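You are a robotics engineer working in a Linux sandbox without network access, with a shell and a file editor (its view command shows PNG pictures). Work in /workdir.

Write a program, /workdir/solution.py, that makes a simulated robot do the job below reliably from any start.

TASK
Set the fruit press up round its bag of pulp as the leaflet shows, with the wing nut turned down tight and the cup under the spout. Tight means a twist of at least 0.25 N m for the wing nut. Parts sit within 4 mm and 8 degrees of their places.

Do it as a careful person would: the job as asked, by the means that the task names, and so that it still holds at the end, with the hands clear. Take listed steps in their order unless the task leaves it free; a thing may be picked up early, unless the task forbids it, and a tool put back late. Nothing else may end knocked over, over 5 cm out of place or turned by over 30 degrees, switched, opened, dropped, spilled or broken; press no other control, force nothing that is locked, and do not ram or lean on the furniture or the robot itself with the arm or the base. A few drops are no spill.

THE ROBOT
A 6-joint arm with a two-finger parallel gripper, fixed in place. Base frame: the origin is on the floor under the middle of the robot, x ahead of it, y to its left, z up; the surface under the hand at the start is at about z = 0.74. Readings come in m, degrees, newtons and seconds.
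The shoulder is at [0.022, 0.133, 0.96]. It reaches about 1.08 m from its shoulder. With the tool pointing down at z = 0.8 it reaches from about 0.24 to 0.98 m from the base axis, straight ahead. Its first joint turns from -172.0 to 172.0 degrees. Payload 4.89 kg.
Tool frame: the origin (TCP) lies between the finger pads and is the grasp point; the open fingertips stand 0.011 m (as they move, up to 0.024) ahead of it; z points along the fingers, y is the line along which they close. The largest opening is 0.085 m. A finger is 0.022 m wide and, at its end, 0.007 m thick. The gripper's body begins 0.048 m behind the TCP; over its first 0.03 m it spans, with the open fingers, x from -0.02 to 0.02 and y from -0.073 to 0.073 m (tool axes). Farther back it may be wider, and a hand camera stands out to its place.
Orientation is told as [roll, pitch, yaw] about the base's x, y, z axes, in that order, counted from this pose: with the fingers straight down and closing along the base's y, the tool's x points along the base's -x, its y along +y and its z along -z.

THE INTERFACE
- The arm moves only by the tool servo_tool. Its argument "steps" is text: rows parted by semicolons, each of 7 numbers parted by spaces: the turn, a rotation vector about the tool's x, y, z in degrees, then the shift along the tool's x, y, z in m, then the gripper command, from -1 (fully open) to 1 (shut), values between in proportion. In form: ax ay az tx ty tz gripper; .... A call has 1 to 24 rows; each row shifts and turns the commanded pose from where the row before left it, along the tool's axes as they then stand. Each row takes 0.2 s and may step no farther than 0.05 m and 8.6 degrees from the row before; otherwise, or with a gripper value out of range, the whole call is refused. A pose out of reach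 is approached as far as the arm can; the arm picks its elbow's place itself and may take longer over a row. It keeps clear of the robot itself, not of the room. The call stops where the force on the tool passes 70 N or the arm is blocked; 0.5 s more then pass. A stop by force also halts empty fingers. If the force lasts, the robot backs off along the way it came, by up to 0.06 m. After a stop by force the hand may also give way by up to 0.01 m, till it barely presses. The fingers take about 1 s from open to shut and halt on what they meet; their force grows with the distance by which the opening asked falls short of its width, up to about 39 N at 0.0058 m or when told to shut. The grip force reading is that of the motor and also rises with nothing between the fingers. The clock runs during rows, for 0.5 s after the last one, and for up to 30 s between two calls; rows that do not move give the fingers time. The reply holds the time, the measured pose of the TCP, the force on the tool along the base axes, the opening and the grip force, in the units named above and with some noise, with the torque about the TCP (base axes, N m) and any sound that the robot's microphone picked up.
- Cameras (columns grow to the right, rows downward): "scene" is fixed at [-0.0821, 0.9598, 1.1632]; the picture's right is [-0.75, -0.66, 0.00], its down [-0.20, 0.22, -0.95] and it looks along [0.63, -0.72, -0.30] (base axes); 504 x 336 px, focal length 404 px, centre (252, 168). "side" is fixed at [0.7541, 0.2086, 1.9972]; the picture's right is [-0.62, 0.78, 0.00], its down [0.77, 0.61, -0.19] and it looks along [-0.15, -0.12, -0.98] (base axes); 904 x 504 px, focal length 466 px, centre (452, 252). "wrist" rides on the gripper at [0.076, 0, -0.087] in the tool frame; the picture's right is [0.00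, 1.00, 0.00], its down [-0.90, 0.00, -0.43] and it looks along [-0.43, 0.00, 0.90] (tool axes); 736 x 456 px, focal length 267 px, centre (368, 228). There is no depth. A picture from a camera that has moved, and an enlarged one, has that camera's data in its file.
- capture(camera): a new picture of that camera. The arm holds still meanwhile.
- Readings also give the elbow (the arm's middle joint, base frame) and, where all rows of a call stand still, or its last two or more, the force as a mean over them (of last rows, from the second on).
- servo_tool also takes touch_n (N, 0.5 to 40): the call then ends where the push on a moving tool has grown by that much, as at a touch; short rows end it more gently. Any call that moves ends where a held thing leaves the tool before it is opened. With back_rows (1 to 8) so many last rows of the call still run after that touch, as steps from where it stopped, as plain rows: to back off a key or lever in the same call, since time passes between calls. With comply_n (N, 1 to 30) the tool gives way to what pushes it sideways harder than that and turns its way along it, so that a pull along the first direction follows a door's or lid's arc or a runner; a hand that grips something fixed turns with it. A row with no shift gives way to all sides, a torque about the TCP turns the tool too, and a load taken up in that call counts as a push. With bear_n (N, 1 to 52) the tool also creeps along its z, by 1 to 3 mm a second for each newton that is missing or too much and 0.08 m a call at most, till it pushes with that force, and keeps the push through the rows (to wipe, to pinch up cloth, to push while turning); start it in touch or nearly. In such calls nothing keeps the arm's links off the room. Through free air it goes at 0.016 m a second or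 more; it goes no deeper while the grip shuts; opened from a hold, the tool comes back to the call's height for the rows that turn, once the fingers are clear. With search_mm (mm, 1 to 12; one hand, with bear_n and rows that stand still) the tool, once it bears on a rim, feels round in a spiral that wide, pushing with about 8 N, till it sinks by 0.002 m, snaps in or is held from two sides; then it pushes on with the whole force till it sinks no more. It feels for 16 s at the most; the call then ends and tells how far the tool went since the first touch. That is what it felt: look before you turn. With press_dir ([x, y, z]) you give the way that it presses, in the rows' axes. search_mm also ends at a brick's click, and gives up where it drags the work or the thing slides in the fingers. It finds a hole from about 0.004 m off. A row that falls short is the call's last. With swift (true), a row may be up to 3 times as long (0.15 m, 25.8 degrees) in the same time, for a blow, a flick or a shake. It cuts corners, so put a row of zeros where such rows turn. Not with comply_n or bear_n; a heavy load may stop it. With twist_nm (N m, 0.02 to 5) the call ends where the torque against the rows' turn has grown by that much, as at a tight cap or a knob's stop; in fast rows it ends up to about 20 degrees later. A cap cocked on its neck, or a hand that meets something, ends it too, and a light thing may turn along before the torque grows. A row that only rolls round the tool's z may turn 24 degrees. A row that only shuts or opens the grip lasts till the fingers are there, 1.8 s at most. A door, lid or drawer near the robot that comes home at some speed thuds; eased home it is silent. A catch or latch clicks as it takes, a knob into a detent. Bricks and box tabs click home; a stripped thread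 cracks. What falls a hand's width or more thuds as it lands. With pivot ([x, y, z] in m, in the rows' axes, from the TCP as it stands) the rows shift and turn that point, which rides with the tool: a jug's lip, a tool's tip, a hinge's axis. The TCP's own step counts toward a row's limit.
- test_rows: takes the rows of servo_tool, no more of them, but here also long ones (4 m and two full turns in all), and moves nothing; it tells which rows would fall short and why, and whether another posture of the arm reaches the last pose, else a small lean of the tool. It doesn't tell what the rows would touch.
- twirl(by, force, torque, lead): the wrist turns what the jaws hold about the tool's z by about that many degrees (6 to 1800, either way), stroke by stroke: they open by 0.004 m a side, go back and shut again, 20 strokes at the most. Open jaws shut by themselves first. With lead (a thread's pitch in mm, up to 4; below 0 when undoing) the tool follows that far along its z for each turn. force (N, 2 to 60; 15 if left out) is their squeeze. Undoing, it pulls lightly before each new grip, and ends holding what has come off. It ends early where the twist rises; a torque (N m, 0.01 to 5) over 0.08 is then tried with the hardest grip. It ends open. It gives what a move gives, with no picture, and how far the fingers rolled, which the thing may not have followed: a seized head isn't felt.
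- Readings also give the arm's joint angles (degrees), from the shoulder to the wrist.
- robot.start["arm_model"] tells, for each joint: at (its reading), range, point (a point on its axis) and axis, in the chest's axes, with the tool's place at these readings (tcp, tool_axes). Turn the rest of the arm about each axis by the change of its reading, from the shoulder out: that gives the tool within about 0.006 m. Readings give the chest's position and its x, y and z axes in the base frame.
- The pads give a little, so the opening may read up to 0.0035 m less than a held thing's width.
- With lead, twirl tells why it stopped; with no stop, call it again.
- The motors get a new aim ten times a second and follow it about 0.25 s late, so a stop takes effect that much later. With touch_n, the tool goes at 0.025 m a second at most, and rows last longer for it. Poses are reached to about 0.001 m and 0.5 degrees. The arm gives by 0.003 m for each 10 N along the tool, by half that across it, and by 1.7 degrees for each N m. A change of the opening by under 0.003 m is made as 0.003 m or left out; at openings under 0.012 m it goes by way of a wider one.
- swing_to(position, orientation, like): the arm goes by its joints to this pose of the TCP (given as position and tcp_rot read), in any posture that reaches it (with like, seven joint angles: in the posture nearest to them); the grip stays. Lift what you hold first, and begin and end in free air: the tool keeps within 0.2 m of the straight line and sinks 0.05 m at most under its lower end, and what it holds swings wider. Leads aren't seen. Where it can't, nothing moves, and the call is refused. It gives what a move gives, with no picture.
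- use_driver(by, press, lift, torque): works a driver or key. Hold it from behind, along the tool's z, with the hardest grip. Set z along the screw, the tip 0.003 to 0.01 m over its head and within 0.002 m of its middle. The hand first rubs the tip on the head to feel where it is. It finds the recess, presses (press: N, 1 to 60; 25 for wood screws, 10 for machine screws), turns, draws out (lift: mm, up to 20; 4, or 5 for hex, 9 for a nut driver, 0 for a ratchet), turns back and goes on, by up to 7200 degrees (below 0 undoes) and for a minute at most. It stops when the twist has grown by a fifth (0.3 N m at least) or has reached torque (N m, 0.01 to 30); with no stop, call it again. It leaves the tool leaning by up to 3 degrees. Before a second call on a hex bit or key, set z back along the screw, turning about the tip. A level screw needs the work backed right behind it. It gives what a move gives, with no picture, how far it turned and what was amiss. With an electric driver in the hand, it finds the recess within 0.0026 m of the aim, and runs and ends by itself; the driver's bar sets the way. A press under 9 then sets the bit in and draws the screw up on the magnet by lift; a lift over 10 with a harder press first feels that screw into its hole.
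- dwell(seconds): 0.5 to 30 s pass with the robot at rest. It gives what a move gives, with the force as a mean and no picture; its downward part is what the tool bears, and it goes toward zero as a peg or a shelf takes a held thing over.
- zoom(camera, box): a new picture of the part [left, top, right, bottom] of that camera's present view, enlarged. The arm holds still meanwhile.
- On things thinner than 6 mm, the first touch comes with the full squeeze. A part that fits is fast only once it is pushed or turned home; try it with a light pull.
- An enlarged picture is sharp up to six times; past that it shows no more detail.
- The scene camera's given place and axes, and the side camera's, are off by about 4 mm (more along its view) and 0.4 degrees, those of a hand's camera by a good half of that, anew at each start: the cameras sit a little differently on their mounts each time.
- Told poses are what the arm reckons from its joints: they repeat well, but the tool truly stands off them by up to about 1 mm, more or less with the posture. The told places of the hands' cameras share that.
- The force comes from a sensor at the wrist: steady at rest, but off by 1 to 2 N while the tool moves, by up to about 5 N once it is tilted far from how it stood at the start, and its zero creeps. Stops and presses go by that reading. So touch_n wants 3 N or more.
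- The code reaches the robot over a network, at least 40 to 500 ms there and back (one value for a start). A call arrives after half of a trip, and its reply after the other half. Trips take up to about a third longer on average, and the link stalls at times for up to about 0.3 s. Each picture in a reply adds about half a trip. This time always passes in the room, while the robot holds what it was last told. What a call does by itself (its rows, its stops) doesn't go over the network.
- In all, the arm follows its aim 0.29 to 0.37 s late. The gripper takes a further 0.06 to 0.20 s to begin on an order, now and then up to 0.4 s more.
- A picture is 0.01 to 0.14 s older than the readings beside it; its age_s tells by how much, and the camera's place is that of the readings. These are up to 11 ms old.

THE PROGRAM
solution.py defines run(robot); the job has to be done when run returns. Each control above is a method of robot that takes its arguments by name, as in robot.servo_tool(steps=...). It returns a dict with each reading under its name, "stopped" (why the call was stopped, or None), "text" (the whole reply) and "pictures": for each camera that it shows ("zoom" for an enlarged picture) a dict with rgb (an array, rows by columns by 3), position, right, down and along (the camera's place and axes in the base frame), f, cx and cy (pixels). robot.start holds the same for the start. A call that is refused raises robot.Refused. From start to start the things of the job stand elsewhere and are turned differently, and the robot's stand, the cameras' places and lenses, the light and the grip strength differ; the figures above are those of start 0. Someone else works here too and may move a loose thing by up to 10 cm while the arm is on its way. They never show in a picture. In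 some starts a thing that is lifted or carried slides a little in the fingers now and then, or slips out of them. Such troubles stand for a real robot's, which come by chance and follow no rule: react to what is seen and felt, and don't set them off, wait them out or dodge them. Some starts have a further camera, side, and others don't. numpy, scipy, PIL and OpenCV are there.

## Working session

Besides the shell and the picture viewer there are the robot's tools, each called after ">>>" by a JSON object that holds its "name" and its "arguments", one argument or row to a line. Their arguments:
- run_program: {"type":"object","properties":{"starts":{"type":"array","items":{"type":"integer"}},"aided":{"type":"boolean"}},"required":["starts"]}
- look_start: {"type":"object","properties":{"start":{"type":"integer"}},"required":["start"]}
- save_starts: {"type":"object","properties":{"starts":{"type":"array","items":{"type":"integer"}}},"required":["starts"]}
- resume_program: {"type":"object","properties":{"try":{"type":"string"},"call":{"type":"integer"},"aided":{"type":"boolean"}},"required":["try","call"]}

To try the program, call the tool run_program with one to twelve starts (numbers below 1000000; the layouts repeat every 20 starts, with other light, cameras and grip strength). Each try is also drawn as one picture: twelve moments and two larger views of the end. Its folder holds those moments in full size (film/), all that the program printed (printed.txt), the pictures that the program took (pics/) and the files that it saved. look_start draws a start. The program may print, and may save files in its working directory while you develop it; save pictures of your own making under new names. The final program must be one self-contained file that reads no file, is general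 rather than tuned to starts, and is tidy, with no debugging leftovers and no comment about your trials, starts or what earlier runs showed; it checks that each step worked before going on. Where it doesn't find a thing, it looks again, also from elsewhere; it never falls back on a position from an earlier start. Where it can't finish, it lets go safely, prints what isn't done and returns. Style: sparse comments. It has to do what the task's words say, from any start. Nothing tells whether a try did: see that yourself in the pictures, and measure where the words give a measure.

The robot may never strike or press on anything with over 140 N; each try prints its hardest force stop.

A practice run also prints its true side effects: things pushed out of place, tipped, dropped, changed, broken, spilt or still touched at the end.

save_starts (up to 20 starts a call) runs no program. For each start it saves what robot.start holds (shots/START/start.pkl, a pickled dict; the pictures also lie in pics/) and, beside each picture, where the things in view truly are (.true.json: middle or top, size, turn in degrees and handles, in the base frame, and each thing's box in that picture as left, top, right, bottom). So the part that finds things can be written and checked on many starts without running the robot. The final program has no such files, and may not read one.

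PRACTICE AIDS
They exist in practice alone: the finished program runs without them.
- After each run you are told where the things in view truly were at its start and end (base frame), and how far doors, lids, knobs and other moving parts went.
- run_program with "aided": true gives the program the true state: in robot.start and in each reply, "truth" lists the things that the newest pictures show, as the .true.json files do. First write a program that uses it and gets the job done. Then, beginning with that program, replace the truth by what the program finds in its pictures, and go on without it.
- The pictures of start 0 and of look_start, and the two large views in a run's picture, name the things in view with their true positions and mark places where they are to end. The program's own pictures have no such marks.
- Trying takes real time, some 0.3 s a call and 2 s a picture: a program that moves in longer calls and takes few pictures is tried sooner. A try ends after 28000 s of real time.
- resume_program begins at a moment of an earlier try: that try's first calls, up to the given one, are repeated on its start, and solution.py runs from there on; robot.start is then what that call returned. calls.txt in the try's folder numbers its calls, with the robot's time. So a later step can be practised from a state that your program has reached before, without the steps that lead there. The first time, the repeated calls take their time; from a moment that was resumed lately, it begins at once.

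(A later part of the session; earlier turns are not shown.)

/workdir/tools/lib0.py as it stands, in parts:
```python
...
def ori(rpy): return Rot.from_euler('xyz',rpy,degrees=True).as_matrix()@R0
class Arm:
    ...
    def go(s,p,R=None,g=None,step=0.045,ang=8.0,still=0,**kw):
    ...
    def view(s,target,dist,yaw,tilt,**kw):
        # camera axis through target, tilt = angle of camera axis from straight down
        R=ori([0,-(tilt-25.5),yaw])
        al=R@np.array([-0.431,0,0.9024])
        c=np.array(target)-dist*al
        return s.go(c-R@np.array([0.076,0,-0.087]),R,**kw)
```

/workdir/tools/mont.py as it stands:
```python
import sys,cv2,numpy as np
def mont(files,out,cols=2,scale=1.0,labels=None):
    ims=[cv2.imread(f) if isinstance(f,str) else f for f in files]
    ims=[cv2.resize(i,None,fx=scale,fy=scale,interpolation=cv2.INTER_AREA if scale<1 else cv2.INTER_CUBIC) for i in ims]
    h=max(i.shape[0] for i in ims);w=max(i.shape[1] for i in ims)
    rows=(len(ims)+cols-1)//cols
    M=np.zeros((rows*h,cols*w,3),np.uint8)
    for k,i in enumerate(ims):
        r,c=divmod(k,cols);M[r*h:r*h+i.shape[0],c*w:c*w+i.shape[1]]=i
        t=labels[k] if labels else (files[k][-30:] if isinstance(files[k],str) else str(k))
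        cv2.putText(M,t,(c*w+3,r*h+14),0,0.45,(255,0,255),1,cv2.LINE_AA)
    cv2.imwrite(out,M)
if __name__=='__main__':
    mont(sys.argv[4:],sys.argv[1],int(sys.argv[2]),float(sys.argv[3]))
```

View /workdir/runs/002_start0/film.png

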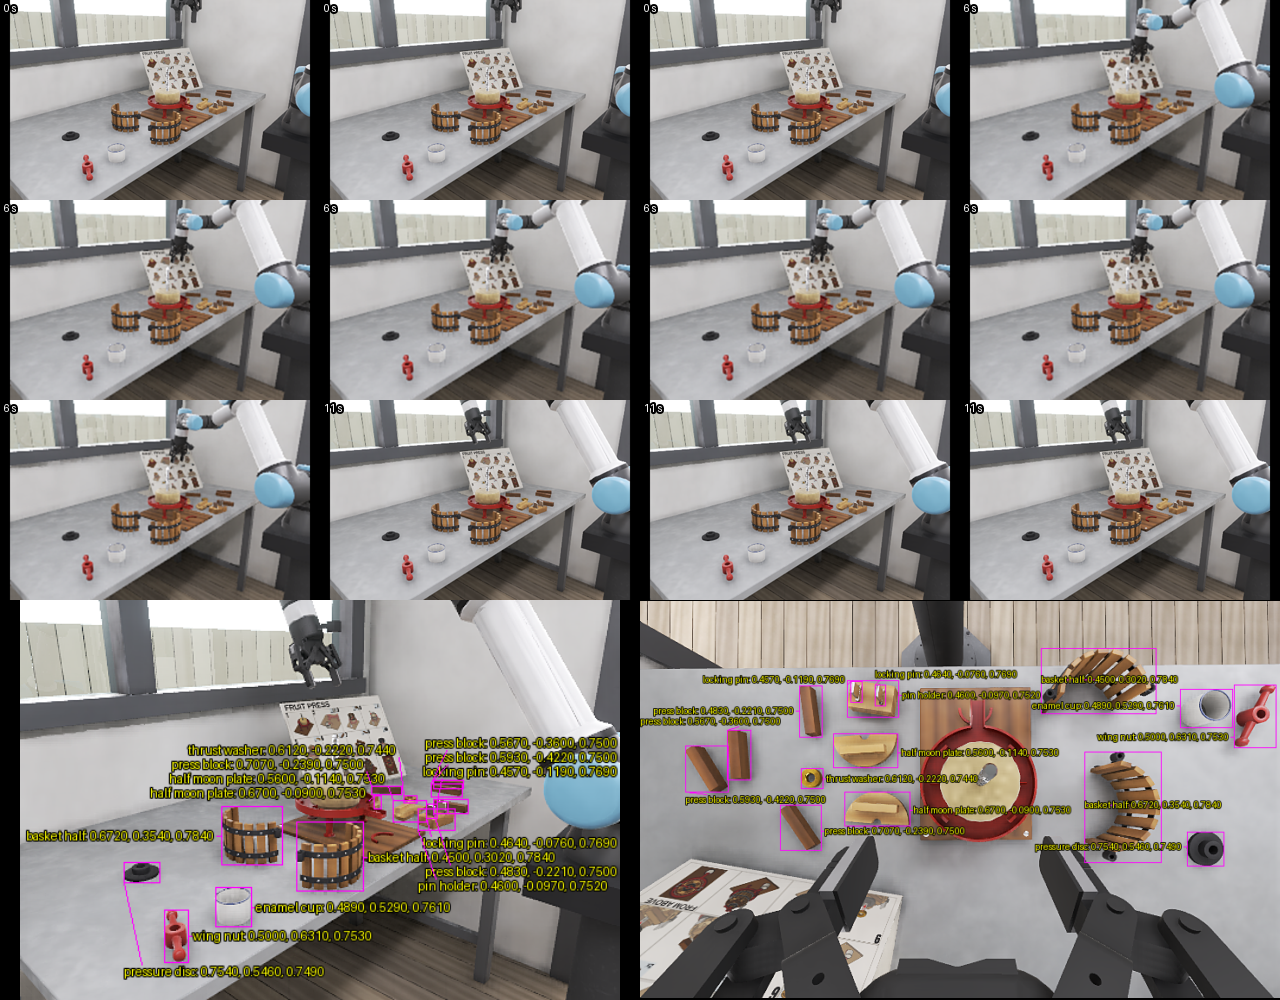

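```bash
cd /workdir; python3 - <<'E'
import cv2,sys
sys.path.insert(0,'tools')
from mont import mont
d='runs/002_start0/pics/'
mont([cv2.imread(d+'001_zoom.png'),cv2.imread(d+'004_wrist.png')[::-1,::-1].copy(),cv2.imread(d+'007_wrist.png')[::-1,::-1].copy(),cv2.imread(d+'011_zoom.png')],'v/a.png',2,1.2)
E
```

```text
(no output)
```

View /workdir/v/a.png

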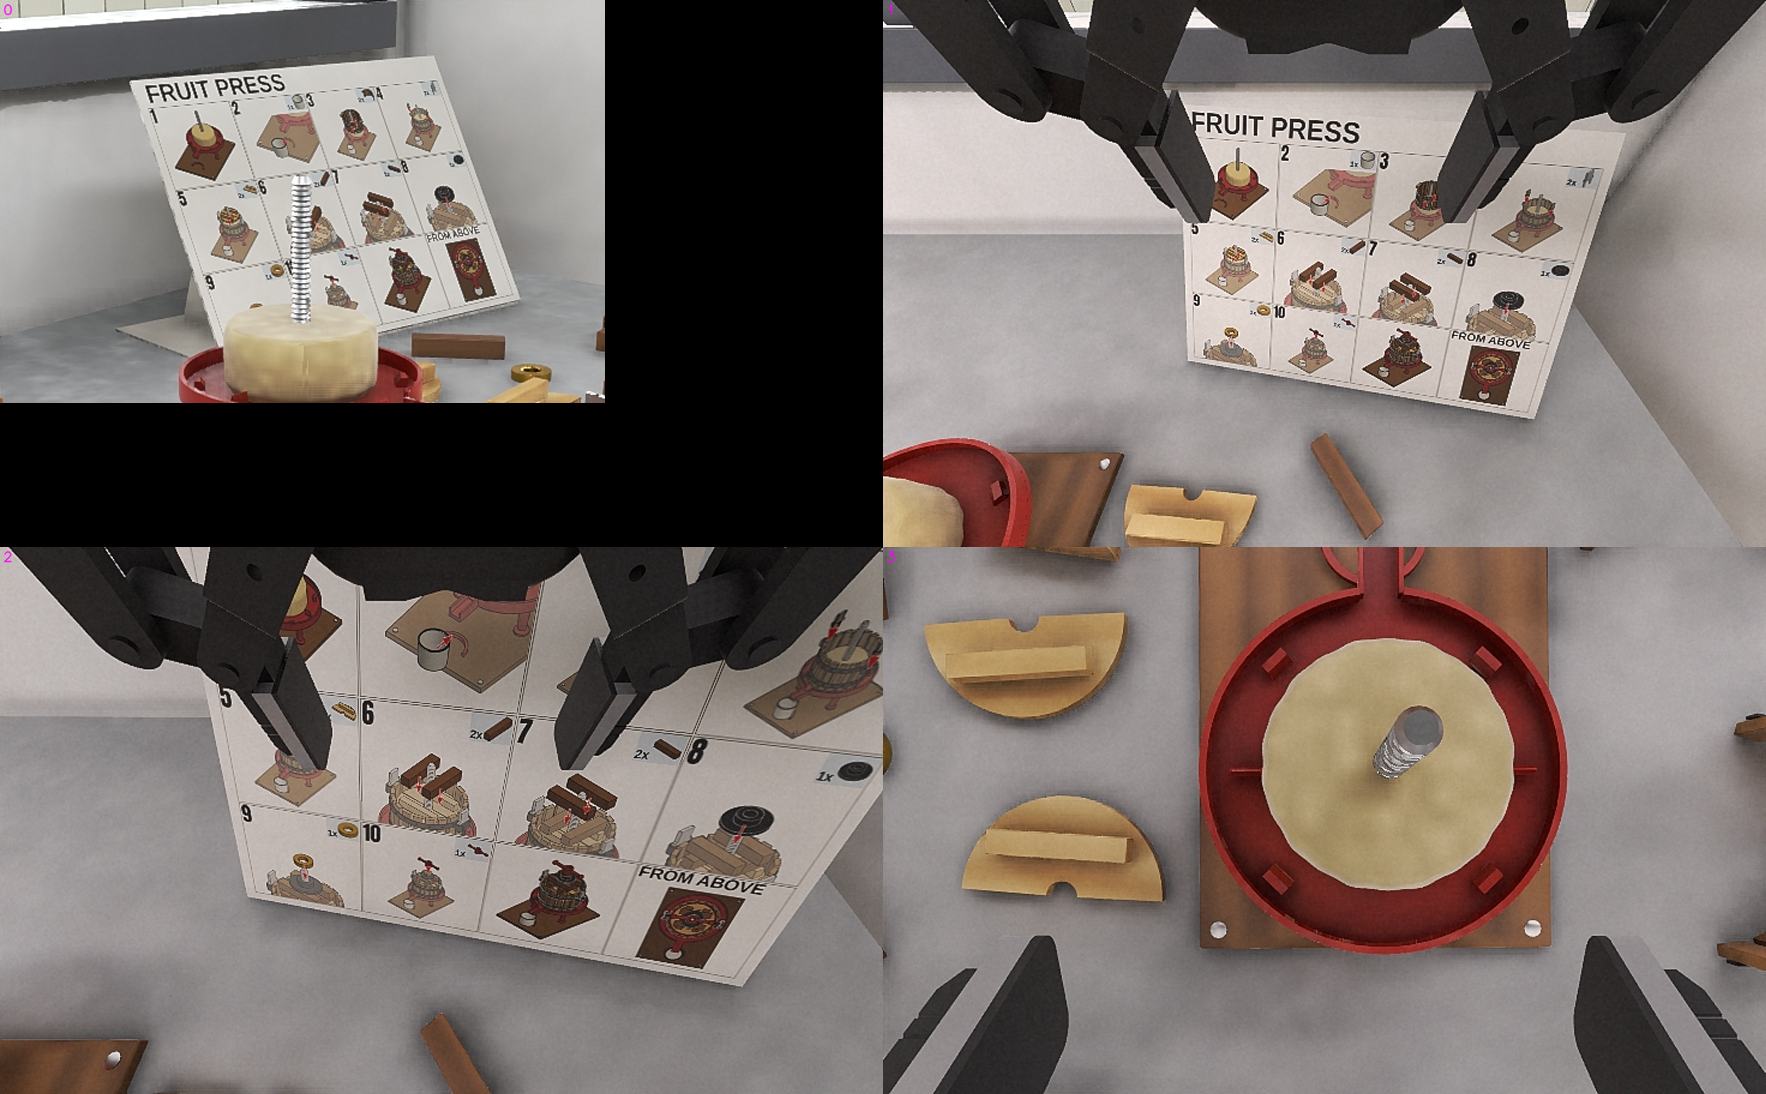

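```bash
cd /workdir; cat tools/lib0.py > solution.py; cat >> solution.py <<'E'
def proj(pic,P):
    d=np.array(P)-pic['position']; z=d@pic['along']
    return pic['cx']+pic['f']*(d@pic['right'])/z, pic['cy']+pic['f']*(d@pic['down'])/z
def zoomat(robot,pic,P,half):
    u,v=proj(pic,P); z=(np.array(P)-pic['position'])@pic['along']; h=half*pic['f']/z
    return robot.zoom(camera='wrist',box=[int(u-h*736/456),int(v-h),int(u+h*736/456),int(v+h)])
def run(robot):
    a=Arm(robot)
    a.go([0.55,-0.1,1.2],ori([0,0,0]))
    a.view([0.9,-0.27,0.95],0.33,-10,68,still=3)
    r=robot.capture(camera='wrist')
    for j in range(3):
        for i in range(3):
            x=368-150+100*i; y=228-175+62*j
            robot.zoom(camera='wrist',box=[x-12,y-8,x+111,y+68])
    a.go([0.55,0.,1.2],ori([0,0,0]))
    def shot(P,dist,yaw,tilt,half):
        a.go([a.p[0],a.p[1],max(a.p[2],1.1)])
        a.view(P,dist,yaw,tilt,still=3)
        pic=robot.capture(camera='wrist')['pictures']['wrist']
        zoomat(robot,pic,P,half)
    shot([0.672,0.354,0.784],0.35,0,0,0.11)
    shot([0.672,0.354,0.784],0.35,90,55,0.08)
    shot([0.672,0.354,0.784],0.35,0,55,0.08)
    shot([0.45,0.302,0.784],0.35,0,0,0.08)
    shot([0.45,0.302,0.784],0.35,0,55,0.08)
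    shot([0.5,0.58,0.76],0.3,0,0,0.08)
    shot([0.5,0.58,0.76],0.3,40,55,0.07)
    shot([0.754,0.546,0.75],0.25,0,0,0.045)
    shot([0.754,0.546,0.75],0.25,30,55,0.04)
    shot([0.6,0.07,0.82],0.4,0,60,0.13)
    shot([0.62,0.07,0.82],0.4,-80,65,0.13)
    shot([0.46,-0.097,0.77],0.25,0,0,0.045)
    shot([0.46,-0.097,0.77],0.25,-9,55,0.045)
    shot([0.46,-0.097,0.77],0.25,-99,55,0.045)
    shot([0.612,-0.222,0.745],0.25,0,0,0.04)
    shot([0.612,-0.222,0.745],0.25,0,55,0.04)
    shot([0.56,-0.114,0.755],0.25,0,0,0.05)
    shot([0.56,-0.114,0.755],0.25,0,55,0.05)
E
```

```text
(no output)
```

>>> {"name": "run_program", "arguments": {
  "starts": [0]
}}

```text
start 0: the program ran to its end; ended at 95 s after 85 calls; force stops 0; side effects: none; picture: runs/003_start0/film.png
truly, at the start (base frame, m): basket half middle [0.672, 0.354, 0.784], turned -5.0 degrees; locking pin middle [0.457, -0.119, 0.769], turned -99.0 degrees; half moon plate middle [0.67, -0.09, 0.753], turned 86.0 degrees; basket half middle [0.45, 0.302, 0.784], turned 93.0 degrees; locking pin middle [0.464, -0.076, 0.769], turned -99.0 degrees; half moon plate middle [0.56, -0.114, 0.753], turned -87.0 degrees; press block middle [0.593, -0.422, 0.75], turned -148.0 degrees; press block middle [0.567, -0.36, 0.75], turned -175.0 degrees; press block middle [0.483, -0.221, 0.75], turned 8.0 degrees; press block middle [0.707, -0.239, 0.75], turned -146.0 degrees; pressure disc middle [0.754, 0.546, 0.749], turned -73.0 degrees; thrust washer middle [0.612, -0.222, 0.744], turned -156.0 degrees; enamel cup middle [0.489, 0.529, 0.761], turned -62.0 degrees; wing nut middle [0.5, 0.631, 0.753], turned -27.0 degrees
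truly, at the end (base frame, m): basket half middle [0.672, 0.354, 0.784], turned -5.0 degrees; locking pin middle [0.457, -0.119, 0.769], turned -99.0 degrees; half moon plate middle [0.67, -0.09, 0.753], turned 86.0 degrees; basket half middle [0.45, 0.302, 0.784], turned 93.0 degrees; locking pin middle [0.464, -0.076, 0.769], turned -99.0 degrees; half moon plate middle [0.56, -0.114, 0.753], turned -87.0 degrees; press block middle [0.593, -0.422, 0.75], turned -148.0 degrees; press block middle [0.567, -0.36, 0.75], turned -175.0 degrees; press block middle [0.483, -0.221, 0.75], turned 8.0 degrees; press block middle [0.707, -0.239, 0.75], turned -146.0 degrees; pressure disc middle [0.754, 0.546, 0.749], turned -73.0 degrees; thrust washer middle [0.612, -0.222, 0.744], turned -156.0 degrees; enamel cup middle [0.489, 0.529, 0.761], turned -62.0 degrees; wing nut middle [0.5, 0.631, 0.753], turned -27.0 degrees; pin holder middle [0.46, -0.097, 0.752], turned -99.0 degrees
  0.9488] -> [0.5315, 0.5797, 0.9488] [0.2, 25.3, -0.2] [-0.6, -0.4, -0.9] 35.6 []
go [0.5315 0.5797 1.1   ] -> [0.5314, 0.5801, 1.1012] [0.0, 25.1, 0.2] [-0.2, -0.3, -0.8] 37.3 []
go [0.3952 0.492  0.8937] -> [0.3933, 0.4926, 0.8933] [0.4, -29.1, 39.5] [-0.2, -0.7, -0.4] 40.5 []
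go [0.3933 0.4926 1.1   ] -> [0.3921, 0.4932, 1.1001] [0.3, -29.1, 39.5] [-0.2, -0.5, -0.9] 42.4 []
go [0.785  0.546  0.8888] -> [0.7125, 0.5357, 0.9278] [3.1, 15.3, 7.9] [0.0, 0.1, -0.6] 45.1 []
go [0.7125 0.5357 1.1   ] -> [0.7113, 0.5345, 0.9378] [3.2, 15.1, 7.9] [-0.3, 0.0, -0.6] 46.1 []
go [0.671  0.4981 0.855 ] -> [0.6701, 0.4988, 0.8556] [0.2, -29.4, 29.9] [-0.4, -0.4, -0.1] 49.0 []
go [0.6701 0.4988 1.1   ] -> [0.6696, 0.4986, 1.0999] [0.2, -29.5, 29.9] [-0.5, -0.5, -0.6] 51.0 []
go [0.3654 0.07   0.9912] -> [0.3656, 0.07, 0.9915] [-0.3, -34.7, 0.2] [-0.7, -0.6, 0.3] 54.8 []
go [0.3656 0.07   1.1   ] -> [0.3653, 0.0699, 1.0996] [-0.4, -34.7, 0.2] [-0.9, -0.7, 0.1] 56.3 []
go [0.5768 0.3149 0.9701] -> [0.5774, 0.3148, 0.9707] [-0.2, -39.4, -79.9] [-1.6, -0.4, 0.6] 59.8 []
go [0.5774 0.3148 1.1   ] -> [0.5764, 0.3141, 1.1] [-0.2, -39.2, -79.9] [-1.5, -0.6, 0.8] 61.2 []
go [ 0.491  -0.097   0.9088] -> [0.4928, -0.0972, 0.9095] [0.0, 25.5, 0.2] [0.1, 0.1, -0.6] 65.2 []
go [ 0.4928 -0.0972  1.1   ] -> [0.4922, -0.0965, 1.0996] [0.0, 25.4, 0.2] [-0.6, 0.1, -1.3] 67.0 []
go [ 0.3653 -0.082   0.875 ] -> [0.3777, -0.0835, 0.896] [-0.6, -24.4, -8.0] [-0.8, -0.8, 0.5] 69.2 []
go [ 0.3777 -0.0835  1.1   ] -> [0.3778, -0.084, 1.1006] [-0.6, -24.2, -8.1] [-0.9, -0.7, -0.2] 71.0 []
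go [ 0.475  -0.0023  0.875 ] -> [0.4753, -0.0023, 0.8751] [0.1, -29.6, -98.9] [-1.3, -0.3, 0.7] 74.8 []
go [ 0.4753 -0.0023  1.1   ] -> [0.4742, -0.0028, 1.1003] [0.1, -29.5, -98.9] [-1.5, -0.6, 0.2] 76.6 []
go [ 0.643  -0.222   0.8838] -> [0.6443, -0.2222, 0.8835] [0.0, 25.5, 0.0] [-0.4, 0.1, -0.7] 80.7 []
go [ 0.6443 -0.2222  1.1   ] -> [0.6445, -0.2221, 1.0998] [0.0, 25.4, 0.0] [-0.5, 0.0, -1.3] 82.6 []
go [ 0.5161 -0.222   0.85  ] -> [0.5158, -0.2215, 0.8504] [0.2, -29.4, -0.3] [-0.6, -0.9, 0.3] 85.3 []
go [ 0.5158 -0.2215  1.1   ] -> [0.5146, -0.2212, 1.0996] [0.2, -29.3, -0.3] [-0.9, -0.5, 0.2] 87.4 []
go [ 0.591  -0.114   0.8938] -> [0.592, -0.1147, 0.8937] [-0.2, 25.6, -0.1] [-0.3, 0.2, -0.9] 90.1 []
go [ 0.592  -0.1147  1.1   ] -> [0.5907, -0.1146, 1.1003] [-0.2, 25.4, -0.1] [-0.2, 0.2, -1.4] 92.0 []
go [ 0.4641 -0.114   0.86  ] -> [0.4648, -0.1135, 0.8595] [0.1, -29.6, 0.1] [-0.8, -0.8, 0.5] 94.7 []
```

```bash
cd /workdir; ls runs/003_start0/pics | grep png | tr '\n' ' '; python3 - <<'E'
import cv2,sys,glob
sys.path.insert(0,'tools')
from mont import mont
d='runs/003_start0/pics/'
z=sorted(glob.glob(d+'*zoom.png'))
w=sorted(glob.glob(d+'*wrist.png'))
mont([cv2.imread(f)[::-1,::-1].copy() for f in z[:9][::-1]+[w[1]]],'v/a.jpg',3,0.9)
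mont(z[9:18],'v/b.jpg',3,0.9)
mont(z[18:],'v/c.jpg',3,0.9)
E
```

```text
000_scene.png 000_side.png 000_wrist.png 004_wrist.png 005_zoom.png 006_zoom.png 007_zoom.png 008_zoom.png 009_zoom.png 010_zoom.png 011_zoom.png 012_zoom.png 013_zoom.png 018_wrist.png 019_zoom.png 023_wrist.png 024_zoom.png 028_wrist.png 029_zoom.png 032_wrist.png 033_zoom.png 037_wrist.png 038_zoom.png 042_wrist.png 043_zoom.png 046_wrist.png 047_zoom.png 051_wrist.png 052_zoom.png 056_wrist.png 057_zoom.png 061_wrist.png 062_zoom.png 066_wrist.png 067_zoom.png 071_wrist.png 072_zoom.png 075_wrist.png 076_zoom.png 080_wrist.png 081_zoom.png 085_wrist.png 086_zoom.png 090_wrist.png 091_zoom.png 095_wrist.png 096_zoom.png 099_wrist.png 100_zoom.png 
```

View /workdir/v/a.jpg

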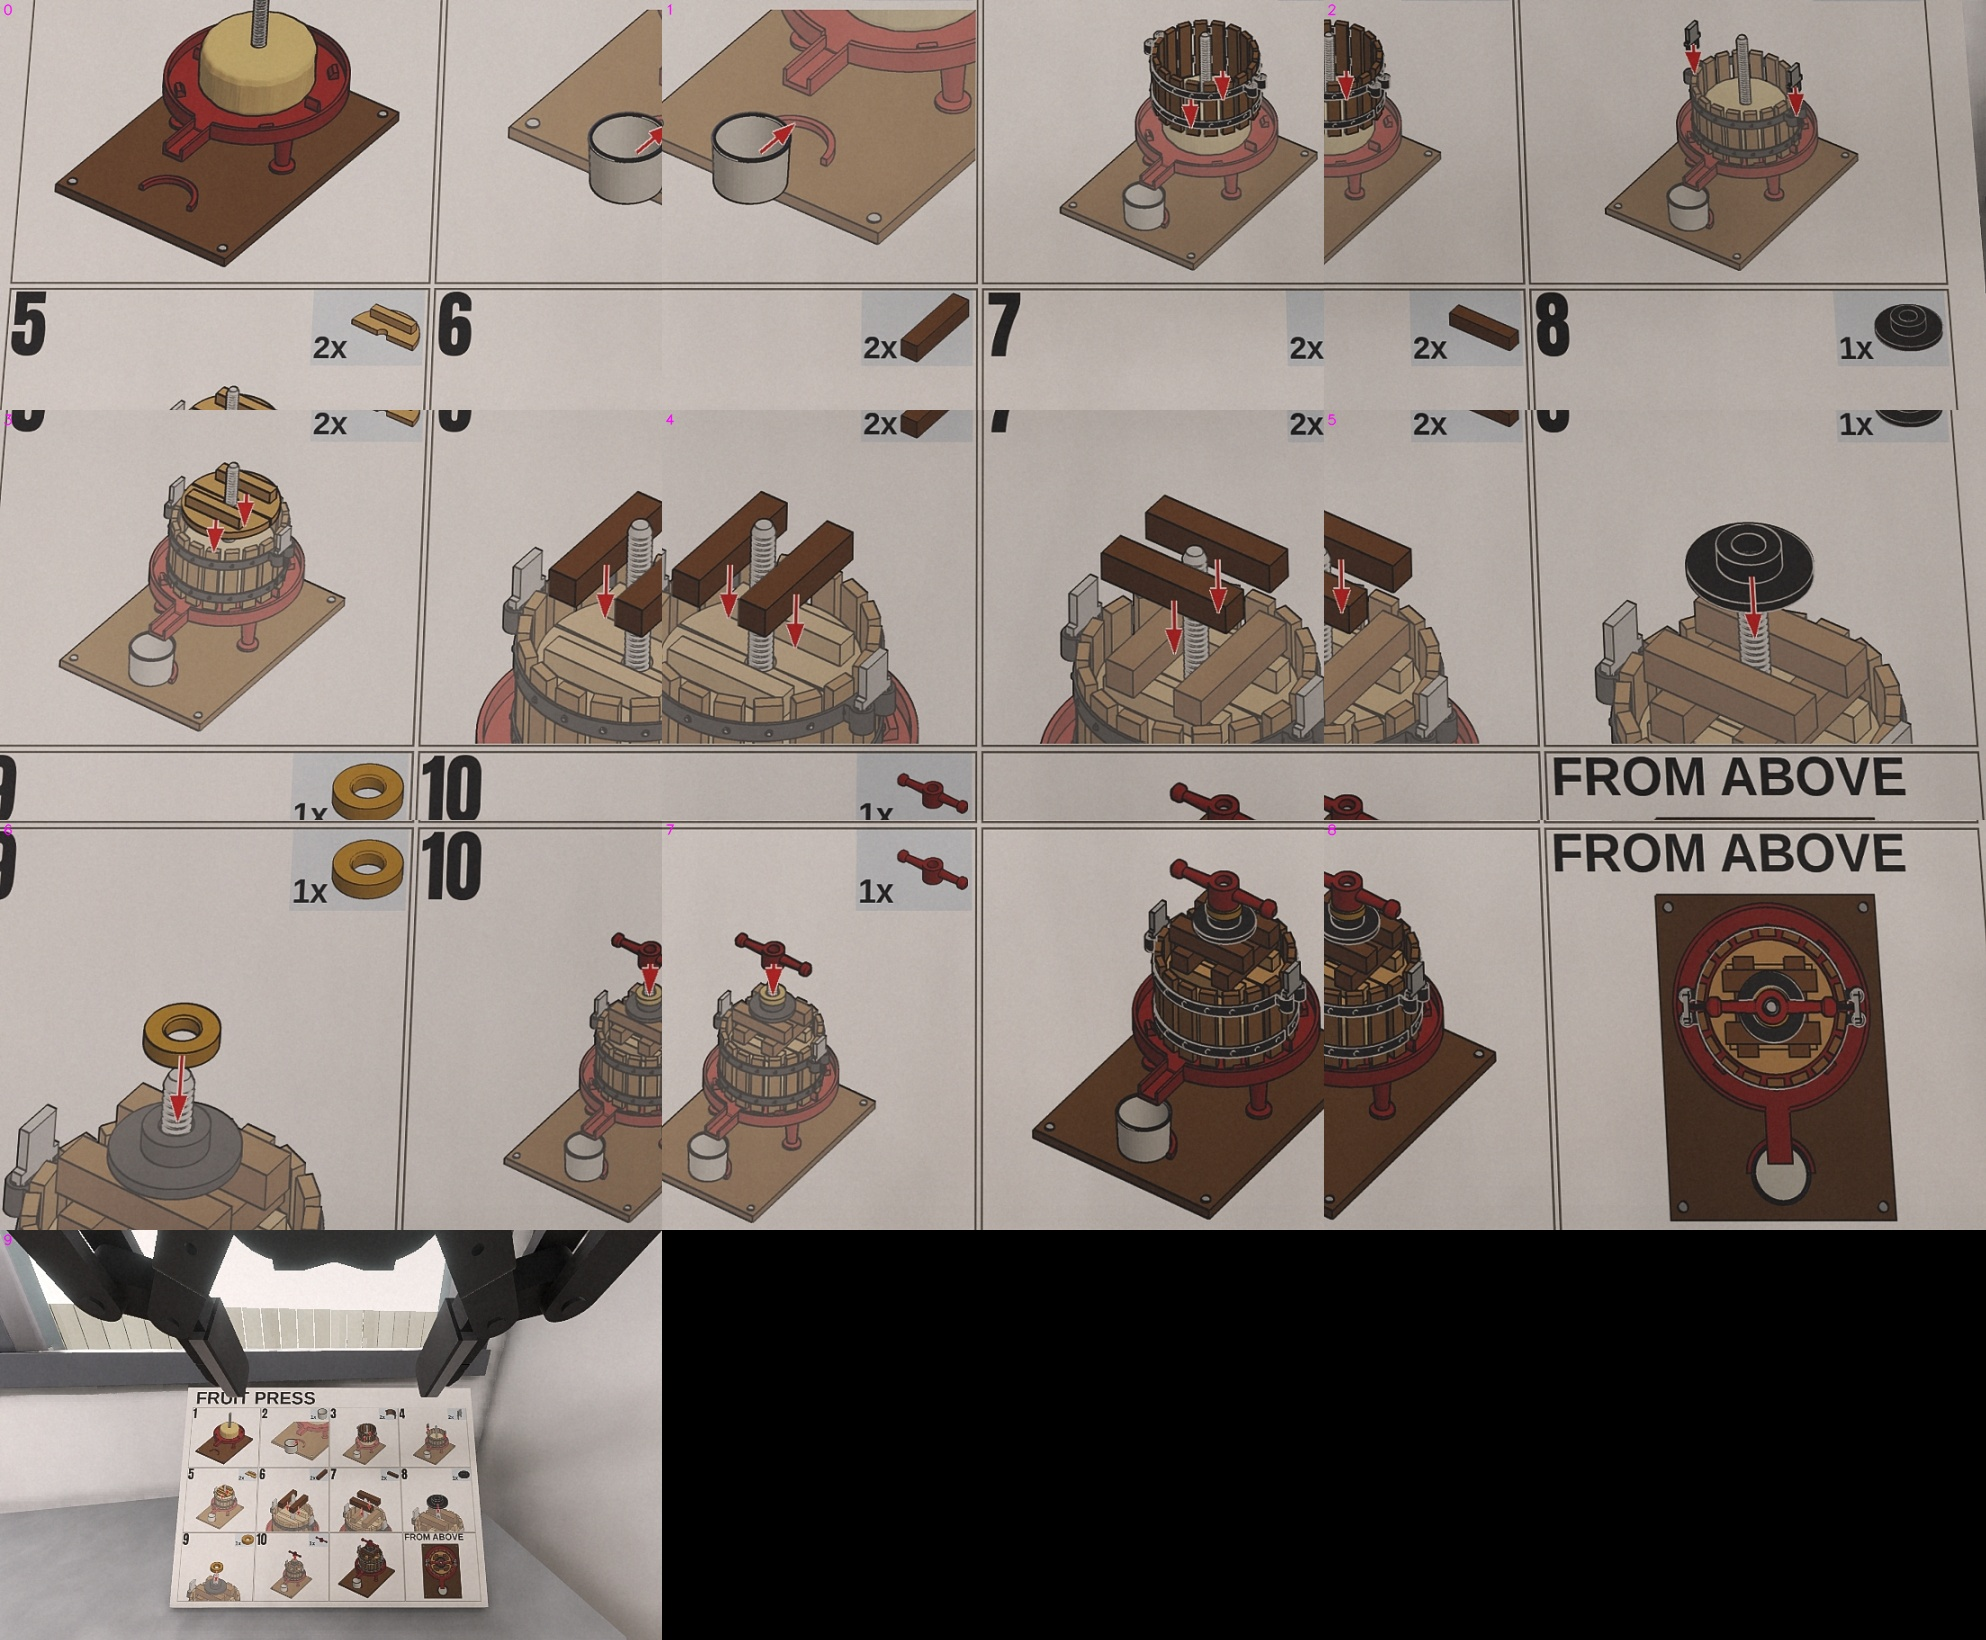

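View /workdir/v/b.jpg

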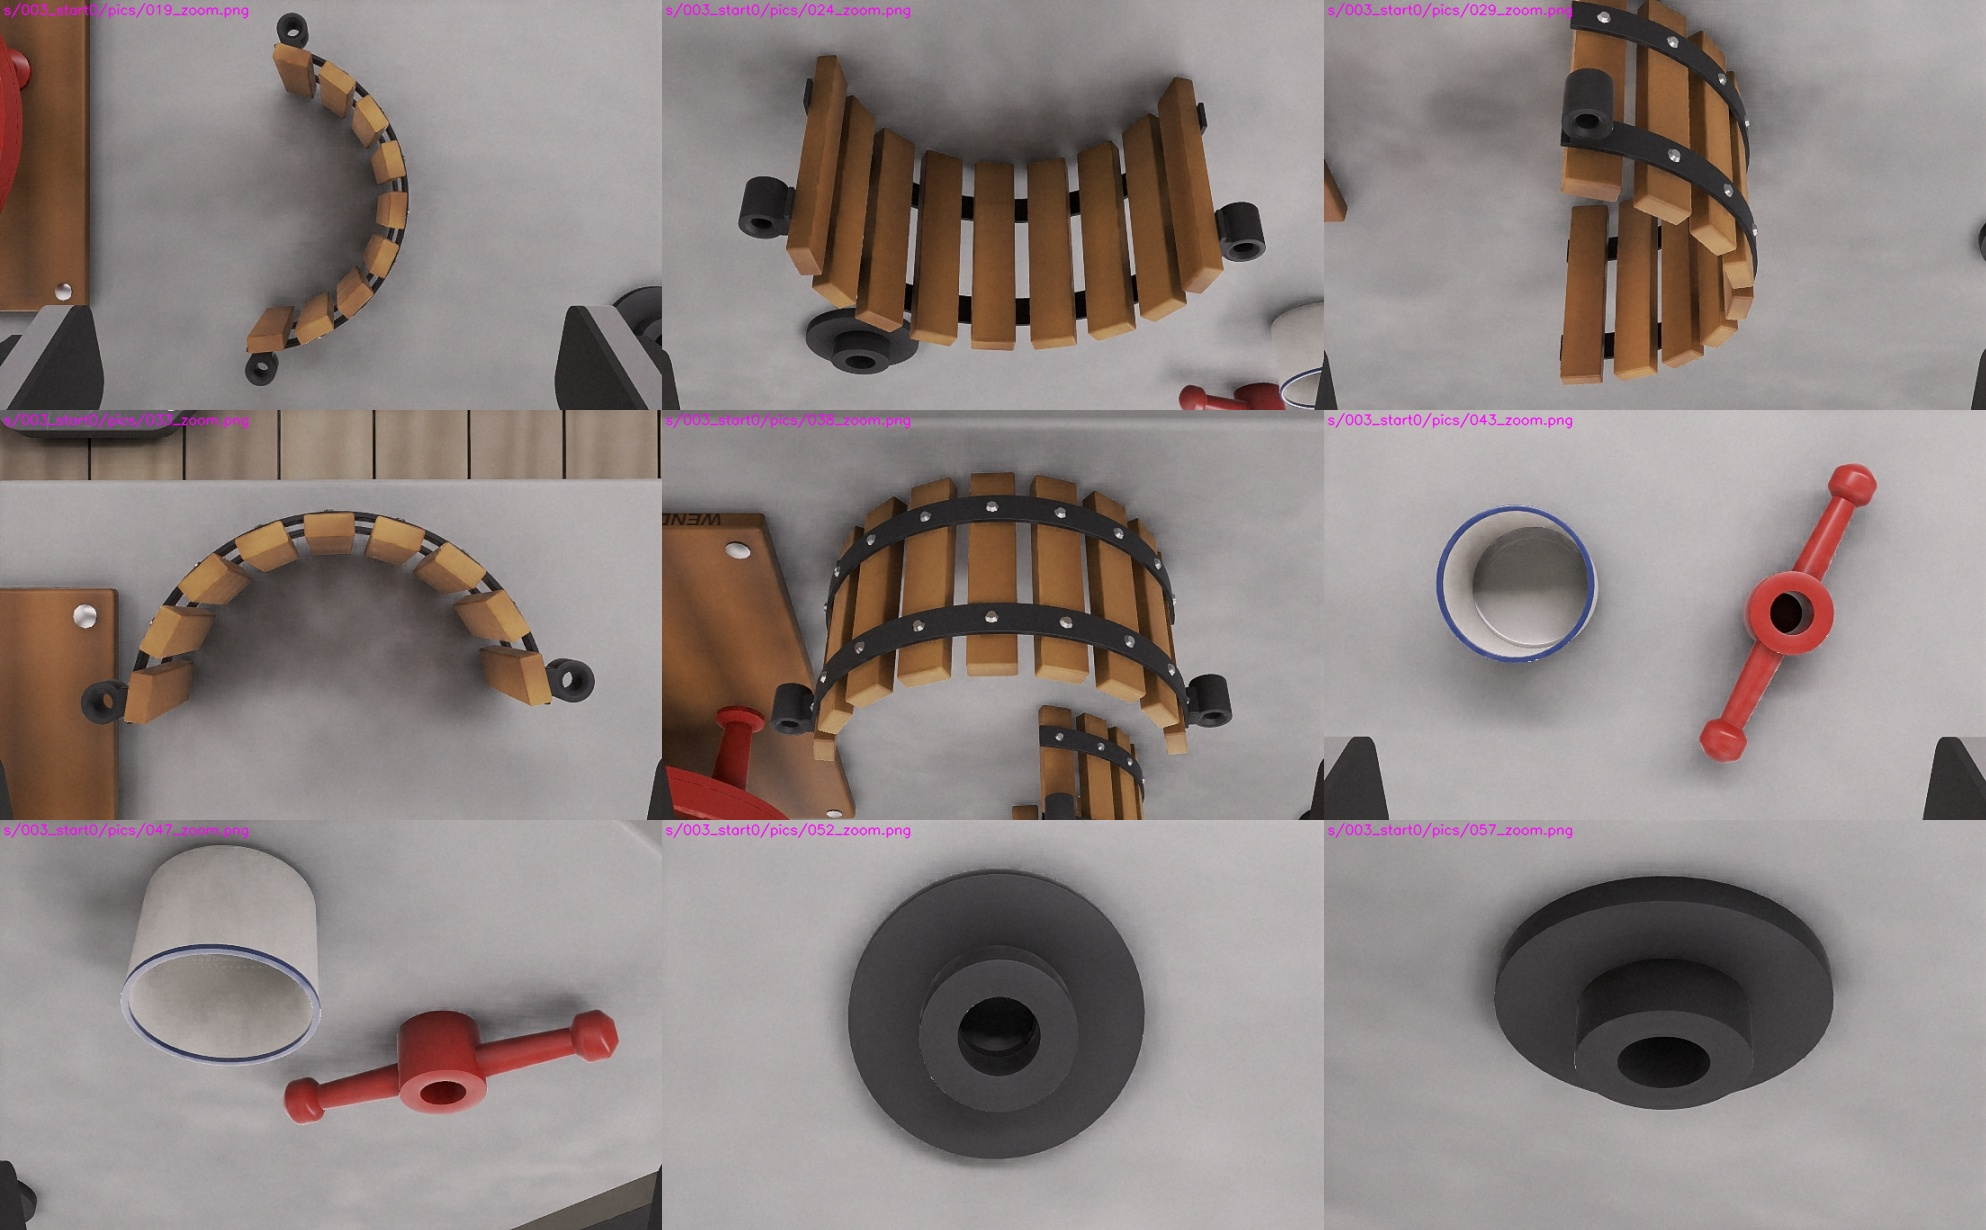

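View /workdir/v/c.jpg

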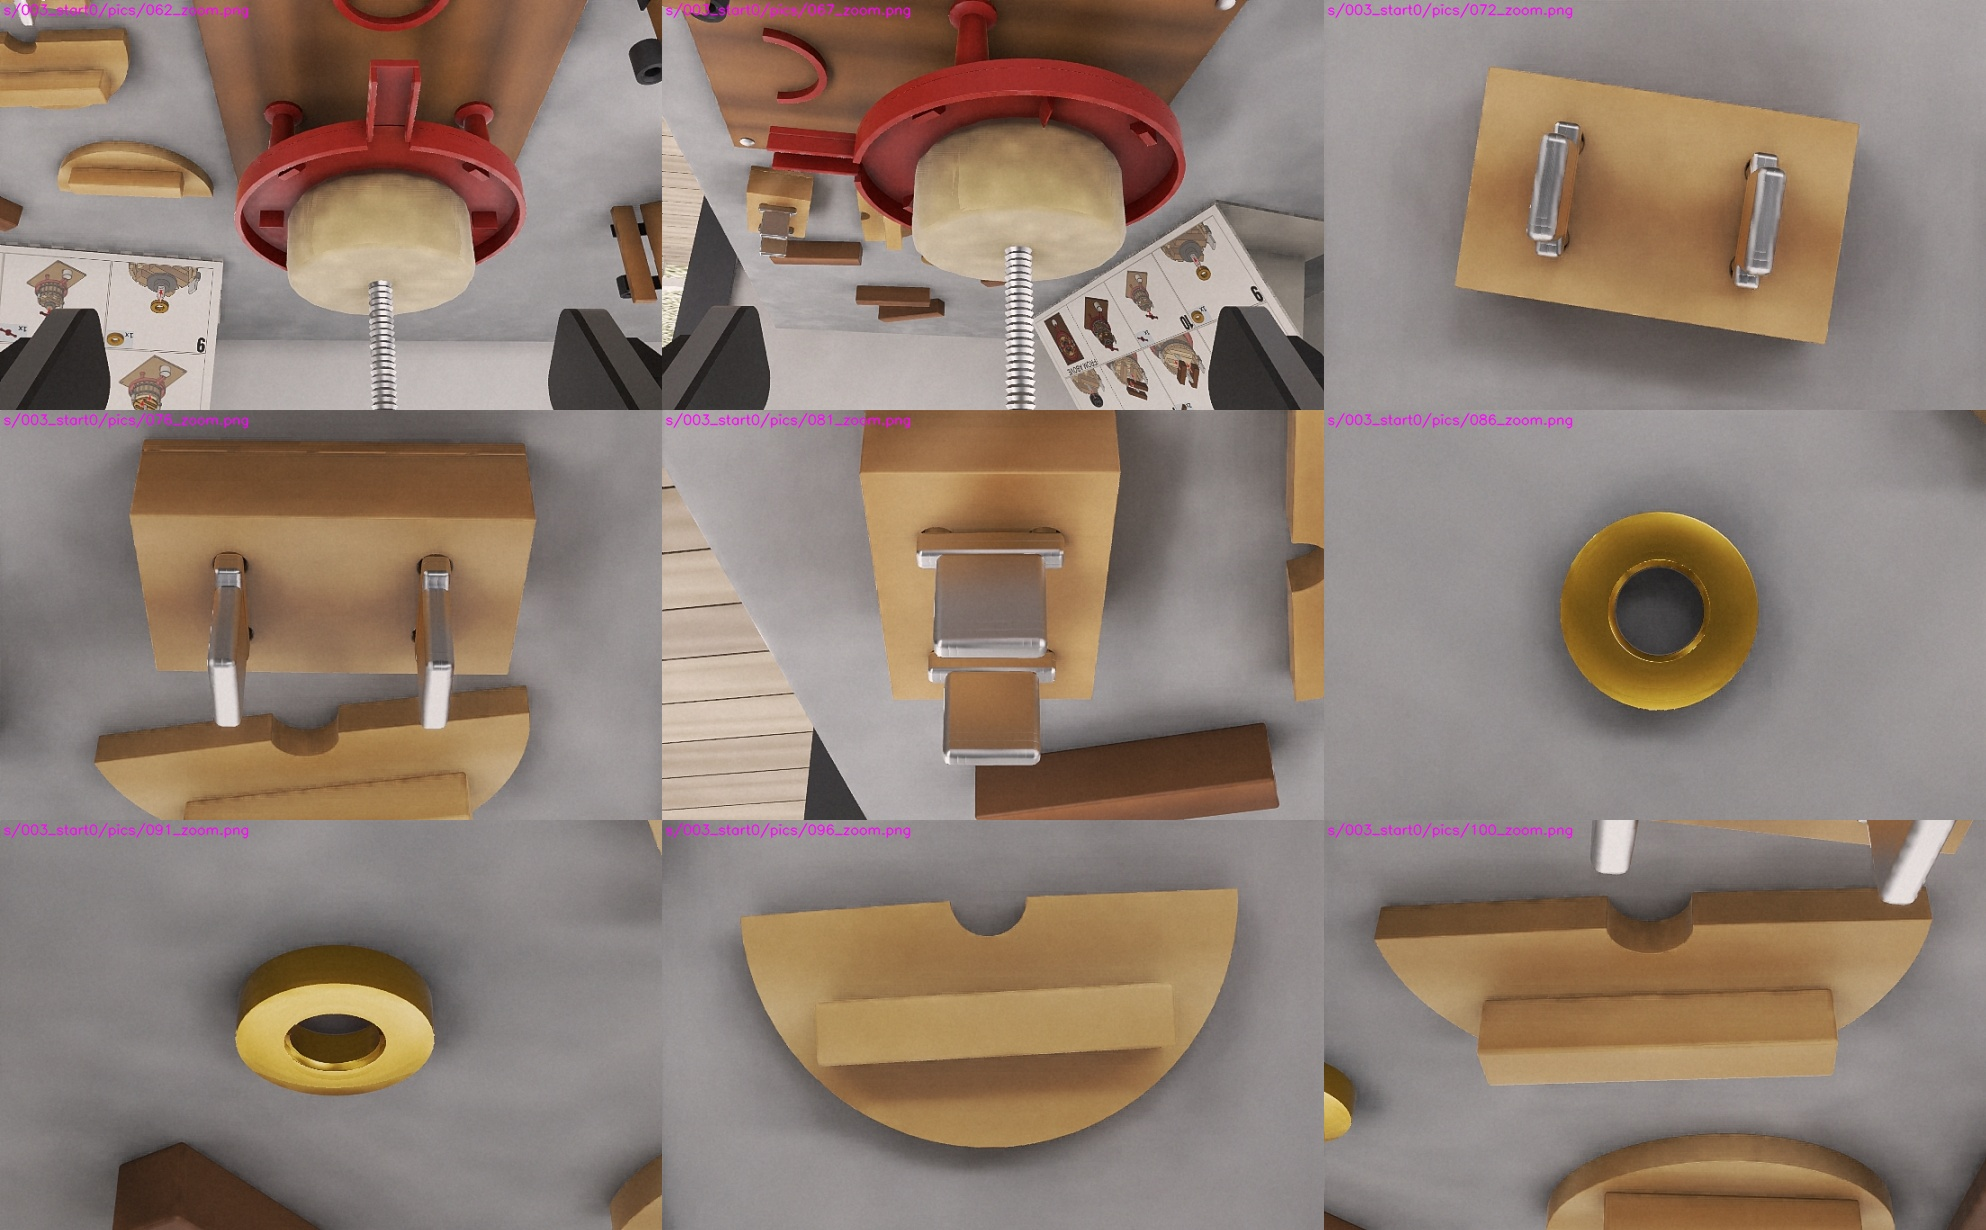

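```bash
cd /workdir; python3 - <<'E'
import json,glob,collections
for i in range(20):
    T={}
    for c in ['side','wrist','scene']:
        for t in json.load(open(f'shots/{i}/pics/000_{c}.true.json'))['things']:
            T[(t['name'],tuple(t['centre']))]=t
    S=collections.defaultdict(set);N=collections.Counter()
    for t in T.values(): S[t['name']].add((tuple(t['size']),t['foot_top_z'][0],t['tilt']));N[t['name']]+=1
    print(i,' | '.join(f"{k[:9]}x{N[k]} "+','.join('%d/%d/%d@%.3f'%(*[round(1000*a) for a in v[0]],v[1]) for v in S[k]) for k in sorted(S)))
E
```

```text
0 basket hax2 182/71/88@0.740 | enamel cux1 56/55/42@0.740 | half moonx2 124/62/26@0.740 | locking px2 6/30/47@0.746 | press blox4 92/20/20@0.740 | pressure x1 66/66/18@0.740 | thrust wax1 38/38/9@0.740 | wing nutx1 128/32/26@0.740
1 basket hax2 182/71/88@0.740 | enamel cux1 56/55/42@0.740 | half moonx2 124/62/26@0.740 | locking px2 6/30/47@0.746 | press blox4 92/20/20@0.740 | pressure x1 66/66/18@0.740 | thrust wax1 38/38/9@0.740 | wing nutx1 128/32/26@0.740
2 basket hax2 182/71/88@0.740 | enamel cux1 56/55/42@0.740 | half moonx2 124/62/26@0.740 | locking px2 6/30/47@0.746 | press blox4 92/20/20@0.740 | pressure x1 66/66/18@0.740 | thrust wax1 38/38/9@0.740 | wing nutx1 128/32/26@0.740
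3 basket hax2 182/71/88@0.740 | enamel cux1 56/55/42@0.740 | half moonx2 124/62/26@0.740 | locking px2 6/30/47@0.746 | pin holdex1 84/50/25@0.740 | press blox4 92/20/20@0.740 | pressure x1 66/66/18@0.740 | thrust wax1 38/38/9@0.740 | wing nutx1 128/32/26@0.740
4 basket hax2 182/71/88@0.740 | enamel cux1 56/55/42@0.740 | half moonx2 124/62/26@0.740 | locking px2 6/30/47@0.746 | pin holdex1 84/50/25@0.740 | press blox4 92/20/20@0.740 | pressure x1 66/66/18@0.740 | thrust wax1 38/38/9@0.740 | wing nutx1 128/32/26@0.740
5 basket hax2 182/71/88@0.740 | enamel cux1 56/55/42@0.740 | half moonx2 124/62/26@0.740 | locking px2 6/30/47@0.746 | press blox4 92/20/20@0.740 | pressure x1 66/66/18@0.740 | thrust wax1 38/38/9@0.740 | wing nutx1 128/32/26@0.740
6 basket hax2 182/71/88@0.740 | enamel cux1 56/55/42@0.740 | half moonx2 124/62/26@0.740 | locking px2 6/30/47@0.746 | press blox4 92/20/20@0.740 | pressure x1 66/66/18@0.740 | thrust wax1 38/38/9@0.740 | wing nutx1 128/32/26@0.740
7 basket hax2 182/71/88@0.740 | enamel cux1 56/55/42@0.740 | half moonx2 124/62/26@0.740 | locking px2 6/30/47@0.746 | press blox4 92/20/20@0.740 | pressure x1 66/66/18@0.740 | thrust wax1 38/38/9@0.740 | wing nutx1 128/32/26@0.740
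8 basket hax2 182/71/88@0.740 | enamel cux1 56/55/42@0.740 | half moonx2 124/62/26@0.740 | locking px2 6/30/47@0.746 | press blox4 92/20/20@0.740 | pressure x1 66/66/18@0.740 | thrust wax1 38/38/9@0.740 | wing nutx1 128/32/26@0.740
9 basket hax2 182/71/88@0.740 | enamel cux1 56/55/42@0.740 | half moonx2 124/62/26@0.740 | locking px2 6/30/47@0.746 | press blox4 92/20/20@0.740 | pressure x1 66/66/18@0.740 | thrust wax1 38/38/9@0.740 | wing nutx1 128/32/26@0.740
10 basket hax2 182/71/88@0.740 | enamel cux1 56/55/42@0.740 | half moonx2 124/62/26@0.740 | locking px2 6/30/47@0.746 | pin holdex1 84/50/25@0.740 | press blox4 92/20/20@0.740 | pressure x1 66/66/18@0.740 | thrust wax1 38/38/9@0.740 | wing nutx1 128/32/26@0.740
11 basket hax2 182/71/88@0.740 | enamel cux1 56/55/42@0.740 | half moonx2 124/62/26@0.740 | locking px2 6/30/47@0.746 | press blox4 92/20/20@0.740 | pressure x1 66/66/18@0.740 | thrust wax1 38/38/9@0.740 | wing nutx1 128/32/26@0.740
12 basket hax2 182/71/88@0.740 | enamel cux1 56/55/42@0.740 | half moonx2 124/62/26@0.740 | locking px2 6/30/47@0.746 | press blox4 92/20/20@0.740 | pressure x1 66/66/18@0.740 | thrust wax1 38/38/9@0.740 | wing nutx1 128/32/26@0.740
13 basket hax2 182/71/88@0.740 | enamel cux1 56/55/42@0.740 | half moonx2 124/62/26@0.740 | locking px2 6/30/47@0.746 | press blox4 92/20/20@0.740 | pressure x1 66/66/18@0.740 | thrust wax1 38/38/9@0.740 | wing nutx1 128/32/26@0.740
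14 basket hax2 182/71/88@0.740 | enamel cux1 56/55/42@0.740 | half moonx2 124/62/26@0.740 | locking px2 6/30/47@0.746 | pin holdex1 84/50/25@0.740 | press blox4 92/20/20@0.740 | pressure x1 66/66/18@0.740 | thrust wax1 38/38/9@0.740 | wing nutx1 128/32/26@0.740
15 basket hax2 182/71/88@0.740 | enamel cux1 56/55/42@0.740 | half moonx2 124/62/26@0.740 | locking px2 6/30/47@0.746 | pin holdex1 84/50/25@0.740 | press blox4 92/20/20@0.740 | pressure x1 66/66/18@0.740 | thrust wax1 38/38/9@0.740 | wing nutx1 128/32/26@0.740
16 basket hax2 182/71/88@0.740 | enamel cux1 56/55/42@0.740 | half moonx2 124/62/26@0.740 | locking px2 6/30/47@0.746 | pin holdex1 84/50/25@0.740 | press blox4 92/20/20@0.740 | pressure x1 66/66/18@0.740 | thrust wax1 38/38/9@0.740 | wing nutx1 128/32/26@0.740
17 basket hax2 182/71/88@0.740 | enamel cux1 56/55/42@0.740 | half moonx2 124/62/26@0.740 | locking px2 6/30/47@0.746 | pin holdex1 84/50/25@0.740 | press blox4 92/20/20@0.740 | pressure x1 66/66/18@0.740 | thrust wax1 38/38/9@0.740 | wing nutx1 128/32/26@0.738
18 basket hax2 182/71/88@0.740 | enamel cux1 56/55/42@0.740 | half moonx2 124/62/26@0.740 | locking px2 6/30/47@0.746 | press blox4 92/20/20@0.740 | pressure x1 66/66/18@0.740 | thrust wax1 38/38/9@0.740 | wing nutx1 128/32/26@0.740
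19 basket hax2 182/71/88@0.740 | enamel cux1 56/55/42@0.740 | half moonx2 124/62/26@0.740 | locking px2 6/30/47@0.746 | press blox4 92/20/20@0.740 | pressure x1 66/66/18@0.740 | thrust wax1 38/38/9@0.740 | wing nutx1 128/32/26@0.740
```

```bash
cd /workdir; cat >> tools/lib0.py <<'E'
def proj(pic,P):
    d=np.array(P)-pic['position']; z=d@pic['along']
    return pic['cx']+pic['f']*(d@pic['right'])/z, pic['cy']+pic['f']*(d@pic['down'])/z
def zoomat(robot,pic,P,half):
    u,v=proj(pic,P); z=(np.array(P)-pic['position'])@pic['along']; h=half*pic['f']/z
    return robot.zoom(camera='wrist',box=[int(u-h*736/456),int(v-h),int(u+h*736/456),int(v+h)])
E
cat tools/lib0.py > solution.py; cat >> solution.py <<'E'
def run(robot):
    a=Arm(robot); out=[]
    def shot(P,dist,yaw,tilt,half,more=()):
        a.go([a.p[0],a.p[1],max(a.p[2],1.1)])
        a.view(P,dist,yaw,tilt,still=4)
        r=robot.capture(camera='wrist'); pic=r['pictures']['wrist']
        out.append((a.last,r,zoomat(robot,pic,P,half)))
        for Q,h in more: out.append((a.last,r,zoomat(robot,pic,Q,h)))
    print(robot.capture(camera='wrist').keys())
    shot([0.60,0.06,0.8],0.45,0,0,0.17)
    shot([0.60,0.06,0.8],0.45,90,10,0.13)
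    shot([0.60,0.06,0.8],0.45,160,25,0.17)
    shot([0.60,0.06,0.8],0.45,-90,25,0.13)
    shot([0.62,0.06,0.86],0.40,-90,60,0.15,[([0.655,0.06,0.96],0.03)])
    shot([0.62,0.06,0.86],0.40,0,55,0.15,[([0.655,0.06,0.96],0.03)])
    shot([0.62,0.06,0.86],0.40,60,60,0.15,[([0.655,0.06,0.96],0.03),([0.60,0.11,0.81],0.03),([0.655,-0.01,0.81],0.03)])
    a.go([a.p[0],a.p[1],1.15])
    a.go([0.45,0.3,1.1],ori([0,0,0]))
    a.go([0.72,0.55,0.9],ori([0,0,0]))
    for g in [-1,-0.5,0,0.5,1]:
        a.go(a.p,g=g,still=6); r=robot.capture(camera='wrist'); out.append((a.last,r,None)); print(g,a.last['width'],a.last['grip_force'])
    sc=robot.start['pictures']['scene']
    for yaw in [45,135]:
        a.go([0.3,0.55,1.0],ori([0,0,yaw]),still=4)
        u,v=proj(sc,[0.3,0.55,1.07])
        out.append((a.last,robot.zoom(camera='scene',box=[int(u-135),int(v-90),int(u+135),int(v+90)]),None))
    pickle.dump(out,open('dump.pkl','wb'))
E
```

```text
(no output)
```

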